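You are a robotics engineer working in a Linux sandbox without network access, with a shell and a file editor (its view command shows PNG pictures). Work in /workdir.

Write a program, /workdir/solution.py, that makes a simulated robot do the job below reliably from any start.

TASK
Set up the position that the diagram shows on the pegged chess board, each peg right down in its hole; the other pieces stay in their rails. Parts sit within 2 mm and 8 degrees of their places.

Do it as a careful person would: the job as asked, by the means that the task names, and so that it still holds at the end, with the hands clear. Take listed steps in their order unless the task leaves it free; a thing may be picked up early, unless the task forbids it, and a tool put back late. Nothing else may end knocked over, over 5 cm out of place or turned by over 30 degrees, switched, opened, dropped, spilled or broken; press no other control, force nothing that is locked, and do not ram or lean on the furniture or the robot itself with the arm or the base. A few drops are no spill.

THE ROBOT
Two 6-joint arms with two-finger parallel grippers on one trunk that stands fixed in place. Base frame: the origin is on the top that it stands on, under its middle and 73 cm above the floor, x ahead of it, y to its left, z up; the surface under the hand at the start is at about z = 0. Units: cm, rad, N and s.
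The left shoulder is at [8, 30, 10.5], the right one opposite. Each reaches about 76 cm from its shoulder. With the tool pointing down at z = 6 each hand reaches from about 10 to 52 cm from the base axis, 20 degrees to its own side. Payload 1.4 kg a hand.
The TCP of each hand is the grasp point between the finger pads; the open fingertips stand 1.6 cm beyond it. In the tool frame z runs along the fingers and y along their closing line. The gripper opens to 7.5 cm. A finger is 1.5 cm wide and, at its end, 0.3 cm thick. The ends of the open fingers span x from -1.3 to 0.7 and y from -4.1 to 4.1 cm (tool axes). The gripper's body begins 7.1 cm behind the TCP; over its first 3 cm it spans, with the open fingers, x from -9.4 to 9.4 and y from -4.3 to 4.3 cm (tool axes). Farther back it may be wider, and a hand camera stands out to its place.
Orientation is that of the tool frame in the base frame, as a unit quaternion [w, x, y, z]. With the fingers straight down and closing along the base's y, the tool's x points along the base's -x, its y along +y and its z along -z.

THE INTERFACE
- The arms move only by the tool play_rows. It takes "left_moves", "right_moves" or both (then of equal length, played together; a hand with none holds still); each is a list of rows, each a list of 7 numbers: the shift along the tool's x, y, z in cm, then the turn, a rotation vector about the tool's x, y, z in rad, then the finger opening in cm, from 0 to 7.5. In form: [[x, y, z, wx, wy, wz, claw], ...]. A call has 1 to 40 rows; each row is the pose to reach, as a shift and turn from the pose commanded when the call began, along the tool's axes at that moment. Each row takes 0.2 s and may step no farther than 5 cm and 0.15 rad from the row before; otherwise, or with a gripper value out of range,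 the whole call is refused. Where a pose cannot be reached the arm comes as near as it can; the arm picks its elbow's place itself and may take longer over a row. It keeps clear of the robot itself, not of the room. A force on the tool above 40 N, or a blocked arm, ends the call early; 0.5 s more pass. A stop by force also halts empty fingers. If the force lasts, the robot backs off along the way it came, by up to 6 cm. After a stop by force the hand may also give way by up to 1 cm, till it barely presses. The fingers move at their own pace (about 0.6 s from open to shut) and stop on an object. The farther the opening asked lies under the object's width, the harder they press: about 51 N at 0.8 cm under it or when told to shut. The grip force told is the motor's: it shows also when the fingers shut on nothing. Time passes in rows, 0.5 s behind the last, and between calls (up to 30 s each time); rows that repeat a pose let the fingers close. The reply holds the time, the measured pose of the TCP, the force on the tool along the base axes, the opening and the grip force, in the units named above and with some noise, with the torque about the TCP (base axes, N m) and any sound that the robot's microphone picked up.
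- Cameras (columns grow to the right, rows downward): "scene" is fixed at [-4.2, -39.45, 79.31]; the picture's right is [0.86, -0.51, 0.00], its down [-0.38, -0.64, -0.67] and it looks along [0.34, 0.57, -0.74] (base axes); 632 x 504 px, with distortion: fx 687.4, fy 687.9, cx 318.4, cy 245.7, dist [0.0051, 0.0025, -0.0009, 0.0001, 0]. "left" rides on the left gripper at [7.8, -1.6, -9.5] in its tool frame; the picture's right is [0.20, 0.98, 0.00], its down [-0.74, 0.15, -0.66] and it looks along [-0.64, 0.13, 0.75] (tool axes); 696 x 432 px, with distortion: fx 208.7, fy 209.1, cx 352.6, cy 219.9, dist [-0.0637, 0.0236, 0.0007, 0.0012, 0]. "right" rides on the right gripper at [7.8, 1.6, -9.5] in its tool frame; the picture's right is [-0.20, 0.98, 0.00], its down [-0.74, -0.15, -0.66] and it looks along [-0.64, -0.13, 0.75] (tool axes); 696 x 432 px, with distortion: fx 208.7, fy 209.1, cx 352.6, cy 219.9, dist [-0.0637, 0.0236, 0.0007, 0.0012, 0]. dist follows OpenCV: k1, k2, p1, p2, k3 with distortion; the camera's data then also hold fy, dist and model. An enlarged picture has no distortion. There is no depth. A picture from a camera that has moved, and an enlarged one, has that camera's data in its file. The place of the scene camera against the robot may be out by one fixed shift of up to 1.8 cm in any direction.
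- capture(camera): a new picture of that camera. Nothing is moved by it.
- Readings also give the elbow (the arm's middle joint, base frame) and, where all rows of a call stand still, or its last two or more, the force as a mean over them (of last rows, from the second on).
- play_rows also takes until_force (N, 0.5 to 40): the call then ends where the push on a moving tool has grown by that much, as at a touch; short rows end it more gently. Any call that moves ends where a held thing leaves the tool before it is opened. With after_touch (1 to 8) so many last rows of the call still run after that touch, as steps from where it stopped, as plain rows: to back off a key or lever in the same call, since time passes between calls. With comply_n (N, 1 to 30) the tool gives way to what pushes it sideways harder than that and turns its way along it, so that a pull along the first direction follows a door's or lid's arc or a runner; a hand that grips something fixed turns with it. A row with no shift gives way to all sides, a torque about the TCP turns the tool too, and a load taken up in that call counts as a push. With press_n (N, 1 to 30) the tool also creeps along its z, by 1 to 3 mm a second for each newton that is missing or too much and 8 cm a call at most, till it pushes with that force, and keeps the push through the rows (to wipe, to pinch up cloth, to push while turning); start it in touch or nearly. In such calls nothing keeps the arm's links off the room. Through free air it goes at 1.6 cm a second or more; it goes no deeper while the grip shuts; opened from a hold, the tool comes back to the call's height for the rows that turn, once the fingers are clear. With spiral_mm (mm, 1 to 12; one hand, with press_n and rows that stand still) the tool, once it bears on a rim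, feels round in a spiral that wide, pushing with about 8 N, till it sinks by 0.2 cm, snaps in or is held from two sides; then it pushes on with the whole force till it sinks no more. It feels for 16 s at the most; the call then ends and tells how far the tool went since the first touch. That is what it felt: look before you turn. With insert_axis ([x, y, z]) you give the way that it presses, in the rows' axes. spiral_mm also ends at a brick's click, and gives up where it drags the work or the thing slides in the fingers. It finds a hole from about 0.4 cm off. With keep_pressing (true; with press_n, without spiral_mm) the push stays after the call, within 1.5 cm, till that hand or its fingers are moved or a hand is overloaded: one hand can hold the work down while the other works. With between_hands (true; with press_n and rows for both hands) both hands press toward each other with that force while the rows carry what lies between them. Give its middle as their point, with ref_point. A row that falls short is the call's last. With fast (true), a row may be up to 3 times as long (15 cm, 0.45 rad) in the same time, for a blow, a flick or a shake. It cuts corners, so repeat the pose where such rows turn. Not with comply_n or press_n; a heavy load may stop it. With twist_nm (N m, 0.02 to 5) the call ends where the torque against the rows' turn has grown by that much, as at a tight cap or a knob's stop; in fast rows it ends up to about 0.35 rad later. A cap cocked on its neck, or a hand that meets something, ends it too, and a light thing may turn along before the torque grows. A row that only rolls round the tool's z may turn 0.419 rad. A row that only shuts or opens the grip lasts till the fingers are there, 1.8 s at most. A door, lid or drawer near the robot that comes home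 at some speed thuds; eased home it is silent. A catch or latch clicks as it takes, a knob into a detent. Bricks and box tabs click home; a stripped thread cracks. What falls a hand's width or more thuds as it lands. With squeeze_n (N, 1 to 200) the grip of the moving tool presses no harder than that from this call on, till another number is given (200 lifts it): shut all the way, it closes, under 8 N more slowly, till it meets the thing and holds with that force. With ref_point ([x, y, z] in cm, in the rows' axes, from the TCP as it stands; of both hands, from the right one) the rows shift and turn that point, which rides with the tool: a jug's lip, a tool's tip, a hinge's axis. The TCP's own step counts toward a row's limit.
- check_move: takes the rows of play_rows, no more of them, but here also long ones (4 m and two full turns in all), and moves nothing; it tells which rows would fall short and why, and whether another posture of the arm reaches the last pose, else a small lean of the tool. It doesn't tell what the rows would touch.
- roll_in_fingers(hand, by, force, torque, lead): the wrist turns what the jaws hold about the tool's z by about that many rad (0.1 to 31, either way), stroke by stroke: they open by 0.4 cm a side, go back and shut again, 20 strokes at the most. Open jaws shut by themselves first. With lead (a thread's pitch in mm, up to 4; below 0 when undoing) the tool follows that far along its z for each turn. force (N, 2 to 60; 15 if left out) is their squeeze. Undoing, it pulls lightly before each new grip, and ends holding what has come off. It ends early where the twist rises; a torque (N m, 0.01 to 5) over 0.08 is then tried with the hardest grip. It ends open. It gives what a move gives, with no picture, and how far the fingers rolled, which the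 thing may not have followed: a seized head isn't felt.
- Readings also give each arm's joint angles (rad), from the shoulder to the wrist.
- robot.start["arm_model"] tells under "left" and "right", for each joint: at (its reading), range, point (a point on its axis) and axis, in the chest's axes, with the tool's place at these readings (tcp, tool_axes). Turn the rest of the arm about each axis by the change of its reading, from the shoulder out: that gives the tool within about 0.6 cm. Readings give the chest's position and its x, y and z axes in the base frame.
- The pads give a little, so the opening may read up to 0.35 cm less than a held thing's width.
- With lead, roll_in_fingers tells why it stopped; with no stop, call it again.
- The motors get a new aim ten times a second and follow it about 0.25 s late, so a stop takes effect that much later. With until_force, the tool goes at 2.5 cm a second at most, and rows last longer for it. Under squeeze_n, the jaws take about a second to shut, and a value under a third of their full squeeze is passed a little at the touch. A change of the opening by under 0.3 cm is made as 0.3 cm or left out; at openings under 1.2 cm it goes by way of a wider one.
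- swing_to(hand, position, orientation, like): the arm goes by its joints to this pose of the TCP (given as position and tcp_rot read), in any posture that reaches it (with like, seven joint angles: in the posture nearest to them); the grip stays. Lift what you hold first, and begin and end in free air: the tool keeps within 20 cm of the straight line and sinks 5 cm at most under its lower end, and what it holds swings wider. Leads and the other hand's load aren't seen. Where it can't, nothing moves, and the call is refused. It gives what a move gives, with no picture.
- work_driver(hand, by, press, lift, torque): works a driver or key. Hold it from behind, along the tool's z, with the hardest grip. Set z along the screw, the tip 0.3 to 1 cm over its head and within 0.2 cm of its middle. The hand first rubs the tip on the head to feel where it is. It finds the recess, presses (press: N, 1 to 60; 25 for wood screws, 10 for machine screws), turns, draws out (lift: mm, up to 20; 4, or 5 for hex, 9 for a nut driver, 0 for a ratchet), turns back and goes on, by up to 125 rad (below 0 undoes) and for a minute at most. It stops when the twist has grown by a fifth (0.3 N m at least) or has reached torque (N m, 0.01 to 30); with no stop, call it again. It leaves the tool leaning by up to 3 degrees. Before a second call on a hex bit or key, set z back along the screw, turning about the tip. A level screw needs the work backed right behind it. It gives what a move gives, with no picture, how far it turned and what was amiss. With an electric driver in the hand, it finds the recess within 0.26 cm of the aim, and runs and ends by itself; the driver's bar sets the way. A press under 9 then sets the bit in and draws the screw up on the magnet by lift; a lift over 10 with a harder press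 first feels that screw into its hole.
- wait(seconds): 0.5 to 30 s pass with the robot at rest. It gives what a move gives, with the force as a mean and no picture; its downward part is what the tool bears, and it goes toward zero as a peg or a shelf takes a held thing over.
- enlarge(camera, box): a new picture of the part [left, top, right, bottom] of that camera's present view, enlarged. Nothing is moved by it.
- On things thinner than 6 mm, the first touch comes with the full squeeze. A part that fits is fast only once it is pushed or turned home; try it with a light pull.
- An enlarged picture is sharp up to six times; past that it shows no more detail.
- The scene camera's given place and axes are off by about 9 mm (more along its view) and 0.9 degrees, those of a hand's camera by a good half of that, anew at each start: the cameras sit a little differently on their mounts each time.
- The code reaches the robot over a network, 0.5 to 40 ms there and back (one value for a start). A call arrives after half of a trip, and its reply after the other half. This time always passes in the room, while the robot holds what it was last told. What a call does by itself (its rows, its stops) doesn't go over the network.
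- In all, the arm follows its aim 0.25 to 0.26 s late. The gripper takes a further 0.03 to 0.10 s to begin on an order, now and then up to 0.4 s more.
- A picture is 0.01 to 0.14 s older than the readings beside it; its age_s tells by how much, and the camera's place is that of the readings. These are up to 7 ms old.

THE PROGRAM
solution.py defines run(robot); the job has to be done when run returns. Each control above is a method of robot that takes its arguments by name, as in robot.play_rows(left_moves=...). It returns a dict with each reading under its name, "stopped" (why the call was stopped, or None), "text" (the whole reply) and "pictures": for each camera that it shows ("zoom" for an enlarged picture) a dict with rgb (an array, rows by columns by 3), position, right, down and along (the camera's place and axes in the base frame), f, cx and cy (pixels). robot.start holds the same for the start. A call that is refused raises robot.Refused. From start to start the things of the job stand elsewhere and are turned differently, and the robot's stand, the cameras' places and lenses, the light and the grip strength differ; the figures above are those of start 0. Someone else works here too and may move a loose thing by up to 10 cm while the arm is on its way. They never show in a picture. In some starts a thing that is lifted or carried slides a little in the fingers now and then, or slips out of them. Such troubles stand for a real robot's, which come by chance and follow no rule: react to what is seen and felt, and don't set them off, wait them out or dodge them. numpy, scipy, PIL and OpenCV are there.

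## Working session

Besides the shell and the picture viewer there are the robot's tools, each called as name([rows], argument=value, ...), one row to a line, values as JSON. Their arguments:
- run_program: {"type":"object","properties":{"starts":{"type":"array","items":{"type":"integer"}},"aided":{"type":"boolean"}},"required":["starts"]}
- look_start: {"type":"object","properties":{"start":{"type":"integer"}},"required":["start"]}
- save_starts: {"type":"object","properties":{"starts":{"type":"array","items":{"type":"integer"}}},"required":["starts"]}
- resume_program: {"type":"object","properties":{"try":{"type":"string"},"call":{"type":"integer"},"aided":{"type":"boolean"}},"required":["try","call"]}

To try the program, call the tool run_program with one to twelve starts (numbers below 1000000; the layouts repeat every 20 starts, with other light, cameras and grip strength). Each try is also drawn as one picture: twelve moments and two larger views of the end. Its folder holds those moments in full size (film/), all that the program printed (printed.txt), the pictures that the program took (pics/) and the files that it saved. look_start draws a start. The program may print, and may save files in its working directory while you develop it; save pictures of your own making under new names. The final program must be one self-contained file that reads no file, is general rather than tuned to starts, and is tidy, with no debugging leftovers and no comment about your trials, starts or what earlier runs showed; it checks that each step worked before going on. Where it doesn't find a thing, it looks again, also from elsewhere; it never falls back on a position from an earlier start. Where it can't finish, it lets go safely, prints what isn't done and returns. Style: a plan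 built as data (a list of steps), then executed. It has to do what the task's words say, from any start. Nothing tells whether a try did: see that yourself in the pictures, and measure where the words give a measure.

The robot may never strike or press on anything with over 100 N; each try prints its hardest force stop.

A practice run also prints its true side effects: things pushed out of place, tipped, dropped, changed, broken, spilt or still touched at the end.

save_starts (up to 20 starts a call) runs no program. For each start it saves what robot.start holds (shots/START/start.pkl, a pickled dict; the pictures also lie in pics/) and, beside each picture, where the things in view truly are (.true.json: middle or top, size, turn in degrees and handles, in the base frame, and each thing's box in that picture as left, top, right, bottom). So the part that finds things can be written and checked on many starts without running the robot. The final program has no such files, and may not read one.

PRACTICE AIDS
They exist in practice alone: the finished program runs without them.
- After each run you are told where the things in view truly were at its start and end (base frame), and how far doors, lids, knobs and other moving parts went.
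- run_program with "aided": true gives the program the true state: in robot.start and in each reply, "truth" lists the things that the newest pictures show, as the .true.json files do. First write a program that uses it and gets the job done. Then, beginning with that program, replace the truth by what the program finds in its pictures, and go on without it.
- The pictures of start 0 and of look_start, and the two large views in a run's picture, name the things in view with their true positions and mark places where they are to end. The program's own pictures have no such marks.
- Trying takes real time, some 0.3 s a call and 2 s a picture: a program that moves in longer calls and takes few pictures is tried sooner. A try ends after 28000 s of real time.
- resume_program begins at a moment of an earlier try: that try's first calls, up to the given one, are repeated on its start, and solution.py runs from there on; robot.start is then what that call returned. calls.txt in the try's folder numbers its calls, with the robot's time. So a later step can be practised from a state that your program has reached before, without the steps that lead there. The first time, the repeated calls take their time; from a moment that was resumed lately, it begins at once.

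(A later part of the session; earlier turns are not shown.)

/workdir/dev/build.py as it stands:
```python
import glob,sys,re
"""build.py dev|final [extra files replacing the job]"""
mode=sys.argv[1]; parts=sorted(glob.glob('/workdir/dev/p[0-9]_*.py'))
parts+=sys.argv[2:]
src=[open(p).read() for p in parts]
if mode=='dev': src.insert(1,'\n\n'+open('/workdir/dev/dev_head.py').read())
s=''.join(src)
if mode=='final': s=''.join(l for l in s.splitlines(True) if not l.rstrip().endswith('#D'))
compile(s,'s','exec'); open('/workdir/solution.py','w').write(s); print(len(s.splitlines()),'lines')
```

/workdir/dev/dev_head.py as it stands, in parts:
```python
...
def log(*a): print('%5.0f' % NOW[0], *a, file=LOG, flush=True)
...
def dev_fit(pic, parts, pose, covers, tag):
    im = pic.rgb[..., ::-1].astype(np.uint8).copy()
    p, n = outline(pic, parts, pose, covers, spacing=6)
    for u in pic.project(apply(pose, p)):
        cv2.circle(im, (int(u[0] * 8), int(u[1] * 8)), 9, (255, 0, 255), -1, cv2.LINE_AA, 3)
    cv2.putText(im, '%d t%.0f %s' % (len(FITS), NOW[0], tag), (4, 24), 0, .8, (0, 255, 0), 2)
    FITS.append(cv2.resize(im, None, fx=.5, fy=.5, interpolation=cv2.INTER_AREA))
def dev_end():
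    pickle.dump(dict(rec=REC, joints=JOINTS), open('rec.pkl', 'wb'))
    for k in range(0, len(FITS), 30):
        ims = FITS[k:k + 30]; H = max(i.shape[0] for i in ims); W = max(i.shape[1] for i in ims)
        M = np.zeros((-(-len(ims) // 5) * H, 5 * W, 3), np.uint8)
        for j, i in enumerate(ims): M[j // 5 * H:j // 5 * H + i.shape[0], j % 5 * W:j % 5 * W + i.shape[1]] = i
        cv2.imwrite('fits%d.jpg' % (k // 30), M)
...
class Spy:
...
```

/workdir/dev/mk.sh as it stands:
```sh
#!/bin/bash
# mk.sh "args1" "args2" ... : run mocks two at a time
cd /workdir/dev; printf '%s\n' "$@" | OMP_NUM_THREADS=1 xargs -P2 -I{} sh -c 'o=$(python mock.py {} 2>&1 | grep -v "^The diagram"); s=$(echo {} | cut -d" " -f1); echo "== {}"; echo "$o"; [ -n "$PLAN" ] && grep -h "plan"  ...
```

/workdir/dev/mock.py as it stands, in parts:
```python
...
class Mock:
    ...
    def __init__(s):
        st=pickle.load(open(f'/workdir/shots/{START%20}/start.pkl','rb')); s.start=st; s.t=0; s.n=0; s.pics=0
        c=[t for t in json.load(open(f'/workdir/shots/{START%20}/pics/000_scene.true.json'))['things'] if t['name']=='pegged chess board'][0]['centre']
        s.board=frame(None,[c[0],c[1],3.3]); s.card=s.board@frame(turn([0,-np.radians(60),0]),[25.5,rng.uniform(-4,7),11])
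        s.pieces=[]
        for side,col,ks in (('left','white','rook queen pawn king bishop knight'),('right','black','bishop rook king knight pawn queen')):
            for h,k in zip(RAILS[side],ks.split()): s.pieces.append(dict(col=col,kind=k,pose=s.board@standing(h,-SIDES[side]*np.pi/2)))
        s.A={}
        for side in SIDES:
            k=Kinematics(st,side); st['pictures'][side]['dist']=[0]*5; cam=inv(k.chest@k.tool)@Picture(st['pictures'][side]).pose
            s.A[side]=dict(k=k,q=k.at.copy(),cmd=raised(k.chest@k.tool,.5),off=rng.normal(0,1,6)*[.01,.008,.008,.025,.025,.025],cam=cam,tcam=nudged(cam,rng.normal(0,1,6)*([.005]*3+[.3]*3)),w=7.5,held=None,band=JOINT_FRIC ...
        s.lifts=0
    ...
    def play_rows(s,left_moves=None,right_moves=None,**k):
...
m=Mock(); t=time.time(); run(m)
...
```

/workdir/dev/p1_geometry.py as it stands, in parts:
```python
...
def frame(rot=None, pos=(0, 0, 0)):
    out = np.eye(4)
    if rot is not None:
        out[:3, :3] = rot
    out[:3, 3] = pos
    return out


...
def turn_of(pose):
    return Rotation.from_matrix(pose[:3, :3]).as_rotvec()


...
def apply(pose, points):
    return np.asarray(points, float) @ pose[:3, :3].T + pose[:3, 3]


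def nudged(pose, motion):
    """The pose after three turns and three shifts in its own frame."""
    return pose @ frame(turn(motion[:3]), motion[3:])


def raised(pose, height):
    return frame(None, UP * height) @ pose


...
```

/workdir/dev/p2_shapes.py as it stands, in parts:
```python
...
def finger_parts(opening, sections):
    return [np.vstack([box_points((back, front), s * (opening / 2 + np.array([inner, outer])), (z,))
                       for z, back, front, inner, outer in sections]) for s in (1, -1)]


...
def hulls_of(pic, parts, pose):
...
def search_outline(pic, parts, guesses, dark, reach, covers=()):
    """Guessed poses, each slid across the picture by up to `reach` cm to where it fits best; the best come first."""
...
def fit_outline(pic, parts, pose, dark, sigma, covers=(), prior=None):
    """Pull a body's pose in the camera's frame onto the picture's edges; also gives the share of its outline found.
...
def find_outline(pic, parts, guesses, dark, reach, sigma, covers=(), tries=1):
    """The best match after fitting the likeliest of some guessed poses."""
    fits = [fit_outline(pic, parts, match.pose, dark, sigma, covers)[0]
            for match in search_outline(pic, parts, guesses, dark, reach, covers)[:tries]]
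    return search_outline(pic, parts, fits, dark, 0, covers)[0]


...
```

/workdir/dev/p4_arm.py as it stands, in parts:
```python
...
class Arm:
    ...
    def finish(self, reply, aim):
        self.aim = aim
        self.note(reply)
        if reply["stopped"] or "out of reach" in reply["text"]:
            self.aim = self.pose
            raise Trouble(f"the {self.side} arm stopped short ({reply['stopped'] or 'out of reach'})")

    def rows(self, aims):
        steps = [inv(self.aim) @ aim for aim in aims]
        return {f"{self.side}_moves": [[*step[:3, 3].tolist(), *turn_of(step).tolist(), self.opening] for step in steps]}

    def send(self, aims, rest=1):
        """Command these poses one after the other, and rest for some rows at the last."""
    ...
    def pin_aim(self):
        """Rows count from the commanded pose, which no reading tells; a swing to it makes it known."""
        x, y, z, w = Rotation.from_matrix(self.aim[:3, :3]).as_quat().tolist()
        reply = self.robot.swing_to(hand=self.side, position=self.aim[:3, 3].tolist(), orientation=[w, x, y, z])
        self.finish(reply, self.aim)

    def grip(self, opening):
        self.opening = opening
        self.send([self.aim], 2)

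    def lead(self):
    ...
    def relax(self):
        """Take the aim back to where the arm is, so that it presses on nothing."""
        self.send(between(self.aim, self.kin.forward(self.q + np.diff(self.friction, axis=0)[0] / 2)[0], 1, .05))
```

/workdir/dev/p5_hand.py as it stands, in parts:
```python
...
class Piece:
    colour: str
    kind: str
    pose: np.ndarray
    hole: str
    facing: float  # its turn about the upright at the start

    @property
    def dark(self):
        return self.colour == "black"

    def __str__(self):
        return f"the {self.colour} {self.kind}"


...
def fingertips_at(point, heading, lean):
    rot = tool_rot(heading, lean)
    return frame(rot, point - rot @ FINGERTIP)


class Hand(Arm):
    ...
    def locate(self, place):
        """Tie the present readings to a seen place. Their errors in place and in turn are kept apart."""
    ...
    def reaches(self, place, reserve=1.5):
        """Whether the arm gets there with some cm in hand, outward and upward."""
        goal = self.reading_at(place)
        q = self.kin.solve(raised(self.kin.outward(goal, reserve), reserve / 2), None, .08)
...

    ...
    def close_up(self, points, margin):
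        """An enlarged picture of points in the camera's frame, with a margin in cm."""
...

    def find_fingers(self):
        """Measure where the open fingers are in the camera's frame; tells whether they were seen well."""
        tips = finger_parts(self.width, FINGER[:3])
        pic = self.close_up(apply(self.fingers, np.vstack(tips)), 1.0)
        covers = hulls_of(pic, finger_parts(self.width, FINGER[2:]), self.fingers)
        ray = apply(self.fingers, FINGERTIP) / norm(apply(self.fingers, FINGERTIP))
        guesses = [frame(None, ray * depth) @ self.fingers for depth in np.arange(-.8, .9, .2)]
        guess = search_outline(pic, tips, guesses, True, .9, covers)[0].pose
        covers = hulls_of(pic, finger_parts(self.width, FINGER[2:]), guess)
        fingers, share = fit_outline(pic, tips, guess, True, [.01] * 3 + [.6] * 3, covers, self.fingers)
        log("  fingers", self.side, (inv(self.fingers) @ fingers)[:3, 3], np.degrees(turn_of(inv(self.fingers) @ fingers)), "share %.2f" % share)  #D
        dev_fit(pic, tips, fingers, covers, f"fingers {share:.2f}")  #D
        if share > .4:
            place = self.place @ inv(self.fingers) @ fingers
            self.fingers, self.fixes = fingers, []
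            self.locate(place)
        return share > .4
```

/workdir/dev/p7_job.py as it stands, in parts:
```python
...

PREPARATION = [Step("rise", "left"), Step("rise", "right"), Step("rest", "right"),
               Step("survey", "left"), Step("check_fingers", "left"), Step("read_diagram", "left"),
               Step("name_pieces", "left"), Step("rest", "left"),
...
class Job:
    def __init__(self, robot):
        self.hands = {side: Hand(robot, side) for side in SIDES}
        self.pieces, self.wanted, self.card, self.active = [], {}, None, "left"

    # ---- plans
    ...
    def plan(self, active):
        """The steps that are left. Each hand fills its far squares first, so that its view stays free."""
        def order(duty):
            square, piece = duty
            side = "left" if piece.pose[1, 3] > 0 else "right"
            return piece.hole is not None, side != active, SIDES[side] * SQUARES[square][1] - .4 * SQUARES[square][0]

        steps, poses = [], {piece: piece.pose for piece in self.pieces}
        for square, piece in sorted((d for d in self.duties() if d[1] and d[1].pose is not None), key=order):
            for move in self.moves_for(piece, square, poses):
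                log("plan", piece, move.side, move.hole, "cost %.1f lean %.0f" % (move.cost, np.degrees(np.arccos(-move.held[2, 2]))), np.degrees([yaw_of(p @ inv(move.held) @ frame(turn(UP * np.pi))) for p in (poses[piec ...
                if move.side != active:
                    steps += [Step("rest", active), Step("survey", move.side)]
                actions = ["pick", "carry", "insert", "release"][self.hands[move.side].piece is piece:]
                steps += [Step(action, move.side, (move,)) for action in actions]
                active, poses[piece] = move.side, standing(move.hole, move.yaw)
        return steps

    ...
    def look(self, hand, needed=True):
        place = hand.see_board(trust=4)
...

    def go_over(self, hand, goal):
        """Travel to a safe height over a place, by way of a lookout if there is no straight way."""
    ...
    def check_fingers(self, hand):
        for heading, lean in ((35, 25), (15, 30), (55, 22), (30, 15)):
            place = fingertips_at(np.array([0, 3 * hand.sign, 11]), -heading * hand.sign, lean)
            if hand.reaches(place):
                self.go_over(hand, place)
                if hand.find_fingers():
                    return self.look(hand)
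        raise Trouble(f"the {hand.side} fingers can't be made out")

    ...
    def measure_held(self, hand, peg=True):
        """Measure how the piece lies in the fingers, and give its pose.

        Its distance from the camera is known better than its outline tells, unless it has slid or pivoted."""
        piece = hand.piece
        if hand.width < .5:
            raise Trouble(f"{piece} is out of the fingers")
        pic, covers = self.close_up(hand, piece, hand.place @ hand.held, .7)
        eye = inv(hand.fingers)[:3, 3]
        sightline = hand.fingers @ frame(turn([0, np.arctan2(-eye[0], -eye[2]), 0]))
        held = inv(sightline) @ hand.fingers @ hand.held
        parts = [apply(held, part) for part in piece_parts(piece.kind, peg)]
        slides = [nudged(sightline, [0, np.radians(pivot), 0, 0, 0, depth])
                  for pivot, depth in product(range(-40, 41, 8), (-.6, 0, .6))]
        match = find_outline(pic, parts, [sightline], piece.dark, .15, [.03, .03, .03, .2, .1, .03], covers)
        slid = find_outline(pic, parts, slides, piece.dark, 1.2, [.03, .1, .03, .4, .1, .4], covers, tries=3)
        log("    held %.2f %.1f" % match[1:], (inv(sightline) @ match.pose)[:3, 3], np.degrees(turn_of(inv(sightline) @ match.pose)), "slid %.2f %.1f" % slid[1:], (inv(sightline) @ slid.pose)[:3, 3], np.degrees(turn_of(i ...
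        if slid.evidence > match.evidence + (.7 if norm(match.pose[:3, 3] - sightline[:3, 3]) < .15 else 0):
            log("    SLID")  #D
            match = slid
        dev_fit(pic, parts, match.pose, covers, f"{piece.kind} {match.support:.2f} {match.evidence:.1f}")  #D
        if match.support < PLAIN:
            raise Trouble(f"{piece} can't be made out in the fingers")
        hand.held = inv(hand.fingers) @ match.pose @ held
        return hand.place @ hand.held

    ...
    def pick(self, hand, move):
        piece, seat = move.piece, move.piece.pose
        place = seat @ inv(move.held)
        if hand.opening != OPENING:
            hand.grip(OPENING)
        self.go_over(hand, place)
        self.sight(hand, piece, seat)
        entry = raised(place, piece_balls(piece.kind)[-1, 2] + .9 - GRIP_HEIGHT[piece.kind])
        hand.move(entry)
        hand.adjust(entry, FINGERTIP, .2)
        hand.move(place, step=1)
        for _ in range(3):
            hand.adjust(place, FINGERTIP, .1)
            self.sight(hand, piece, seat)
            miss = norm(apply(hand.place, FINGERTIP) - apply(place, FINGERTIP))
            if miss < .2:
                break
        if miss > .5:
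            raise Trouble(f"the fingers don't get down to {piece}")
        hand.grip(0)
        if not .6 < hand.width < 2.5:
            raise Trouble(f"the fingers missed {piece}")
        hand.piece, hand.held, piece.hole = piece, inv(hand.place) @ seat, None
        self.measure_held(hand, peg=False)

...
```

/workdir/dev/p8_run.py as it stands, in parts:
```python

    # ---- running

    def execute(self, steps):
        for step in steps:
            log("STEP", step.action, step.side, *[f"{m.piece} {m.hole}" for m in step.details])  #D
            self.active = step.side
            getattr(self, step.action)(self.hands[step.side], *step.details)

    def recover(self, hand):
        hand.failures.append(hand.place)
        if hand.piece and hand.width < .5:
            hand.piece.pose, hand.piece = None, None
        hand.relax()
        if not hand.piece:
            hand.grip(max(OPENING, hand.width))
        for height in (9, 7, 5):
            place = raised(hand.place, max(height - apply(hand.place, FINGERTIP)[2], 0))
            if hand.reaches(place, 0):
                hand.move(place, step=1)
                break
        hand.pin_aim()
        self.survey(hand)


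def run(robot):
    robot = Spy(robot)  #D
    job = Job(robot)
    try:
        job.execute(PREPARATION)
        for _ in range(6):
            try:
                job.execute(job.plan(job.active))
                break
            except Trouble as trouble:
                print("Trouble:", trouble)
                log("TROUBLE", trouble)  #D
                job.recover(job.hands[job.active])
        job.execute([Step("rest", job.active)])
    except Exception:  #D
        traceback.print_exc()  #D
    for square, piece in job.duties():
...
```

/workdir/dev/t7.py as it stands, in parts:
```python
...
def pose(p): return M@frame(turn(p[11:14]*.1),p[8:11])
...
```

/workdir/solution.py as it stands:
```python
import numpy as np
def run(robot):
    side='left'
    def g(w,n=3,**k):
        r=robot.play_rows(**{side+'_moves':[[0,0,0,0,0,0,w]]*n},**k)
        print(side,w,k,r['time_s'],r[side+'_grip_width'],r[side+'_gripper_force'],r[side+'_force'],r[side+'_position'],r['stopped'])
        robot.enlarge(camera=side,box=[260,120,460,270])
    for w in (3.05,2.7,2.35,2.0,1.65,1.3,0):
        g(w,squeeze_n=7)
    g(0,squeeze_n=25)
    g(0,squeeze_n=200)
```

```bash
cd /workdir/dev && cp -r /workdir/dev /workdir/tmp/dev_bak1 2>/dev/null; python - <<'E'
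import re
def sub(f,a,b):
    s=open(f).read(); assert s.count(a)==1,(f,a,s.count(a)); open(f,'w').write(s.replace(a,b))
sub('p4_arm.py','''    def grip(self, opening):
        self.opening = opening
        self.send([self.aim], 2)
''','''    def grip(self, opening, squeeze=40):
        self.opening = opening
        self.finish(self.robot.play_rows(**self.rows([self.aim] * 3), squeeze_n=squeeze), self.aim)

    def clasp(self):
        """Shut the fingers softly, so that they don't flick a piece away, and then firmly."""
        self.grip(0, 10)
        self.grip(0)
''')
s=open('p5_hand.py').read()
s=s[:s.index('    def find_fingers')]+'''    def find_fingers(self):
        """Measure where the open fingers are in the camera's frame; tells how much that changed, or None."""
        tips = finger_parts(self.width, FINGER[:3])
        pic = self.close_up(apply(self.fingers, np.vstack(tips)), 1.6)
        ray = apply(self.fingers, FINGERTIP) / norm(apply(self.fingers, FINGERTIP))
        guesses = [frame(None, ray * depth) @ self.fingers for depth in np.arange(-3.5, 3.5, .1)]
        covers = hulls_of(pic, finger_parts(self.width, FINGER[2:]), self.fingers)
        guess = max(search_outline(pic, tips, guesses, False, 2, covers), key=lambda match: match.support).pose
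        covers = hulls_of(pic, finger_parts(self.width, FINGER[2:]), guess)
        fingers = fit_outline(pic, tips, guess, False, [.01] * 3 + [.6] * 3, covers)[0]
        support = min(search_outline(pic, [tip], [fingers], False, 0, covers)[0].support for tip in tips)
        change = inv(self.fingers) @ fingers
        log("  fingers", self.side, change[:3, 3], np.degrees(turn_of(change)), "support %.2f" % support)  #D
        dev_fit(pic, tips, fingers, covers, f"fingers {support:.2f}")  #D
        if support < PLAIN:
            return None
        place = self.place @ change
        self.fingers, self.fixes = fingers, []
        self.locate(place)
        return norm(change[:3, 3])
'''
open('p5_hand.py','w').write(s)
sub('p5_hand.py','''    facing: float  # its turn about the upright at the start
''','''    facing: float  # its turn about the upright at the start
    troubles: int = 0
''')
sub('p7_job.py','''        for heading, lean in ((35, 25), (15, 30), (55, 22), (30, 15)):
            place = fingertips_at(np.array([0, 3 * hand.sign, 11]), -heading * hand.sign, lean)
            if hand.reaches(place):
                self.go_over(hand, place)
                if hand.find_fingers():
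                    return self.look(hand)
''','''        """Measure the fingers against several backgrounds, till two measures agree."""
        changes = []
        for heading, lean in ((35, 25), (20, 30), (50, 22), (30, 15), (5, 25), (40, 35)):
            place = fingertips_at(np.array([0, 3 * hand.sign, 11]), -heading * hand.sign, lean)
            if hand.reaches(place):
                self.go_over(hand, place)
                changes += [change for change in [hand.find_fingers()] if change is not None]
                if len(changes) > 1 and changes[-1] < .2:
                    return self.look(hand)
''')
sub('p7_job.py','''        slides = [nudged(sightline, [0, np.radians(pivot), 0, 0, 0, depth])
                  for pivot, depth in product(range(-40, 41, 8), (-.6, 0, .6))]
        match = find_outline(pic, parts, [sightline], piece.dark, .15, [.03, .03, .03, .2, .1, .03], covers)
''','''        tilts = [nudged(sightline, [0, 0, np.radians(tilt), 0, 0, 0]) for tilt in (0, -2, 2, -4, 4, -6, 6, -8, 8)]
        match = find_outline(pic, parts, tilts, piece.dark, .25, [.03, .03, .03, .2, .1, .03], covers)
        base = match.pose if match.support > PLAIN else sightline
        slides = [nudged(base, [0, np.radians(pivot), 0, 0, 0, depth])
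                  for pivot, depth in product(range(-40, 41, 8), (-.6, 0, .6))]
''')
sub('p7_job.py','''(.7 if norm(match.pose[:3, 3] - sightline[:3, 3]) < .15 else 0)''','''(.7 if abs((inv(sightline) @ match.pose)[0, 3]) < .2 else 0)''')
sub('p7_job.py','''        hand.grip(0)
        if not .6''','''        hand.clasp()
        if not .6''')
sub('p7_job.py','''            hand.grip(0)
            hand.piece, hand.held''','''            hand.clasp()
            hand.piece, hand.held''')
E
grep -n "def plan" -A22 p7_job.py | head -5
```

```text
57:    def plan(self, active):
58-        """The steps that are left. Each hand fills its far squares first, so that its view stays free."""
59-        def order(duty):
60-            square, piece = duty
61-            side = "left" if piece.pose[1, 3] > 0 else "right"
```

```bash
cd /workdir/dev && python - <<'E'
def sub(f,a,b):
    s=open(f).read(); assert s.count(a)==1,(f,a,s.count(a)); open(f,'w').write(s.replace(a,b))
sub('p7_job.py','''        self.pieces, self.wanted, self.card, self.active = [], {}, None, "left"
''','''        self.faults = (Trouble, robot.Refused, np.linalg.LinAlgError)
        self.pieces, self.wanted, self.card, self.active = [], {}, None, "left"
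''')
sub('p7_job.py','''    def plan(self, active):''','''    def plan(self):''')
sub('p7_job.py','''            return piece.hole is not None, side != active, SIDES''','''            return piece.hole is not None, piece.troubles > 2, side != active, SIDES''')
sub('p7_job.py','''        steps, poses = [], {piece: piece.pose for piece in self.pieces}
        for square, piece in sorted((d for d in self.duties() if d[1] and d[1].pose is not None), key=order):
''','''        steps, active, poses = [], self.active, {piece: piece.pose for piece in self.pieces}
        duties = [(square, piece) for square, piece in self.duties()
                  if piece and piece.pose is not None and piece.troubles < PATIENCE]
        for square, piece in sorted(duties, key=order):
''')
sub('p7_job.py','''
PREPARATION =''','''PATIENCE = 7  # troubles after which a piece is given up

PREPARATION =''')
open('p8_run.py','w').write('''
    # ---- running

    def execute(self, steps):
        """Do the steps till one goes wrong; tells whether all worked."""
        for step in steps:
            log("STEP", step.action, step.side, *[f"{m.piece} {m.hole}" for m in step.details])  #D
            self.active, hand = step.side, self.hands[step.side]
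            try:
                getattr(self, step.action)(hand, *step.details)
            except self.faults as trouble:
                print(f"Trouble in step '{step.action}': {trouble}")
                log("TROUBLE", trouble)  #D
                for move in step.details:
                    move.piece.troubles += 1
                hand.failures.append(hand.place)
                if step.action not in ("get_clear", "survey"):
                    self.execute([Step("get_clear", step.side), Step("survey", step.side)])
                return False
        return True

    def get_clear(self, hand):
        if hand.piece and hand.width < .5:
            hand.piece.pose, hand.piece = None, None
        hand.relax()
        if not hand.piece:
            hand.grip(max(OPENING, hand.width))
        for height in (9, 7, 5):
            place = raised(hand.place, max(height - apply(hand.place, FINGERTIP)[2], 0))
            if hand.reaches(place, 0):
                hand.move(place, step=1)
                break
        hand.pin_aim()


def run(robot):
    robot = Spy(robot)  #D
    job = Job(robot)
    try:  #D
      if all(any(job.execute([step]) for _ in range(3)) for step in PREPARATION):
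        for _ in range(25):
            steps = job.plan()
            if not steps or job.execute(steps):
                break
      job.execute([Step("rest", job.active)])
    except Exception:  #D
        traceback.print_exc()  #D
    for square, piece in job.duties():
        print("Not done:", *job.wanted[square], "on", square)
    dev_end()  #D
''')
E
python build.py dev && sed -i 's/rng.normal(0,1,6)\*(\[.005\]\*3+\[.3\]\*3)/rng.normal(0,1,6)*([.005]*3+[.3,.4,.8])/' mock.py && ./mk.sh "0" "12 drop=2 slide=1"; grep fingers ../tmp/mock*/log.txt | grep support
```

```text
1392 lines
== 12 drop=2 slide=1
MOCK: slid
MOCK: fell black bishop [-2.1 -8.   0. ] [ 0.76  0.65 -0.05]
Trouble in step 'carry': the right arm stopped short (the held thing left)
Not done: black bishop on e6
END 12 t 213 calls 267 pics 114 real 73 wrook:d1 wpawn:b3 wking:g2 wknight:f4 bbishop:[-2.1 -8.   1. ] bking:c7 bpawn:g6
== 0
END 0 t 218 calls 289 pics 123 real 76 wrook:d1 wpawn:b3 wking:g2 wknight:f4 bbishop:e6 bking:c7 bpawn:g6
../tmp/mock0/log.txt:   12   fingers left [-1.18  0.49  1.33] [-0.25 -0.05  0.17] support 0.81
../tmp/mock0/log.txt:   14   fingers left [-0. -0.  0.] [-0.1  -0.02  0.02] support 0.88
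../tmp/mock0/log.txt:   32   fingers right [-0.5   0.09  0.64] [-0.19 -0.03  0.12] support 0.79
../tmp/mock0/log.txt:   33   fingers right [-0. -0. -0.] [-0.13 -0.03 -0.01] support 0.88
../tmp/mock12/log.txt:   14   fingers left [-0.76  0.17  1.31] [ 0.23  0.04 -0.19] support 0.83
../tmp/mock12/log.txt:   15   fingers left [-0.  0.  0.] [ 0.05  0.03 -0.  ] support 0.85
../tmp/mock12/log.txt:   32   fingers right [ 0.02 -0.21 -0.91] [-0.2   0.05  0.13] support 0.83
../tmp/mock12/log.txt:   34   fingers right [-0.   -0.   -0.01] [-0.07  0.    0.01] support 0.88
```

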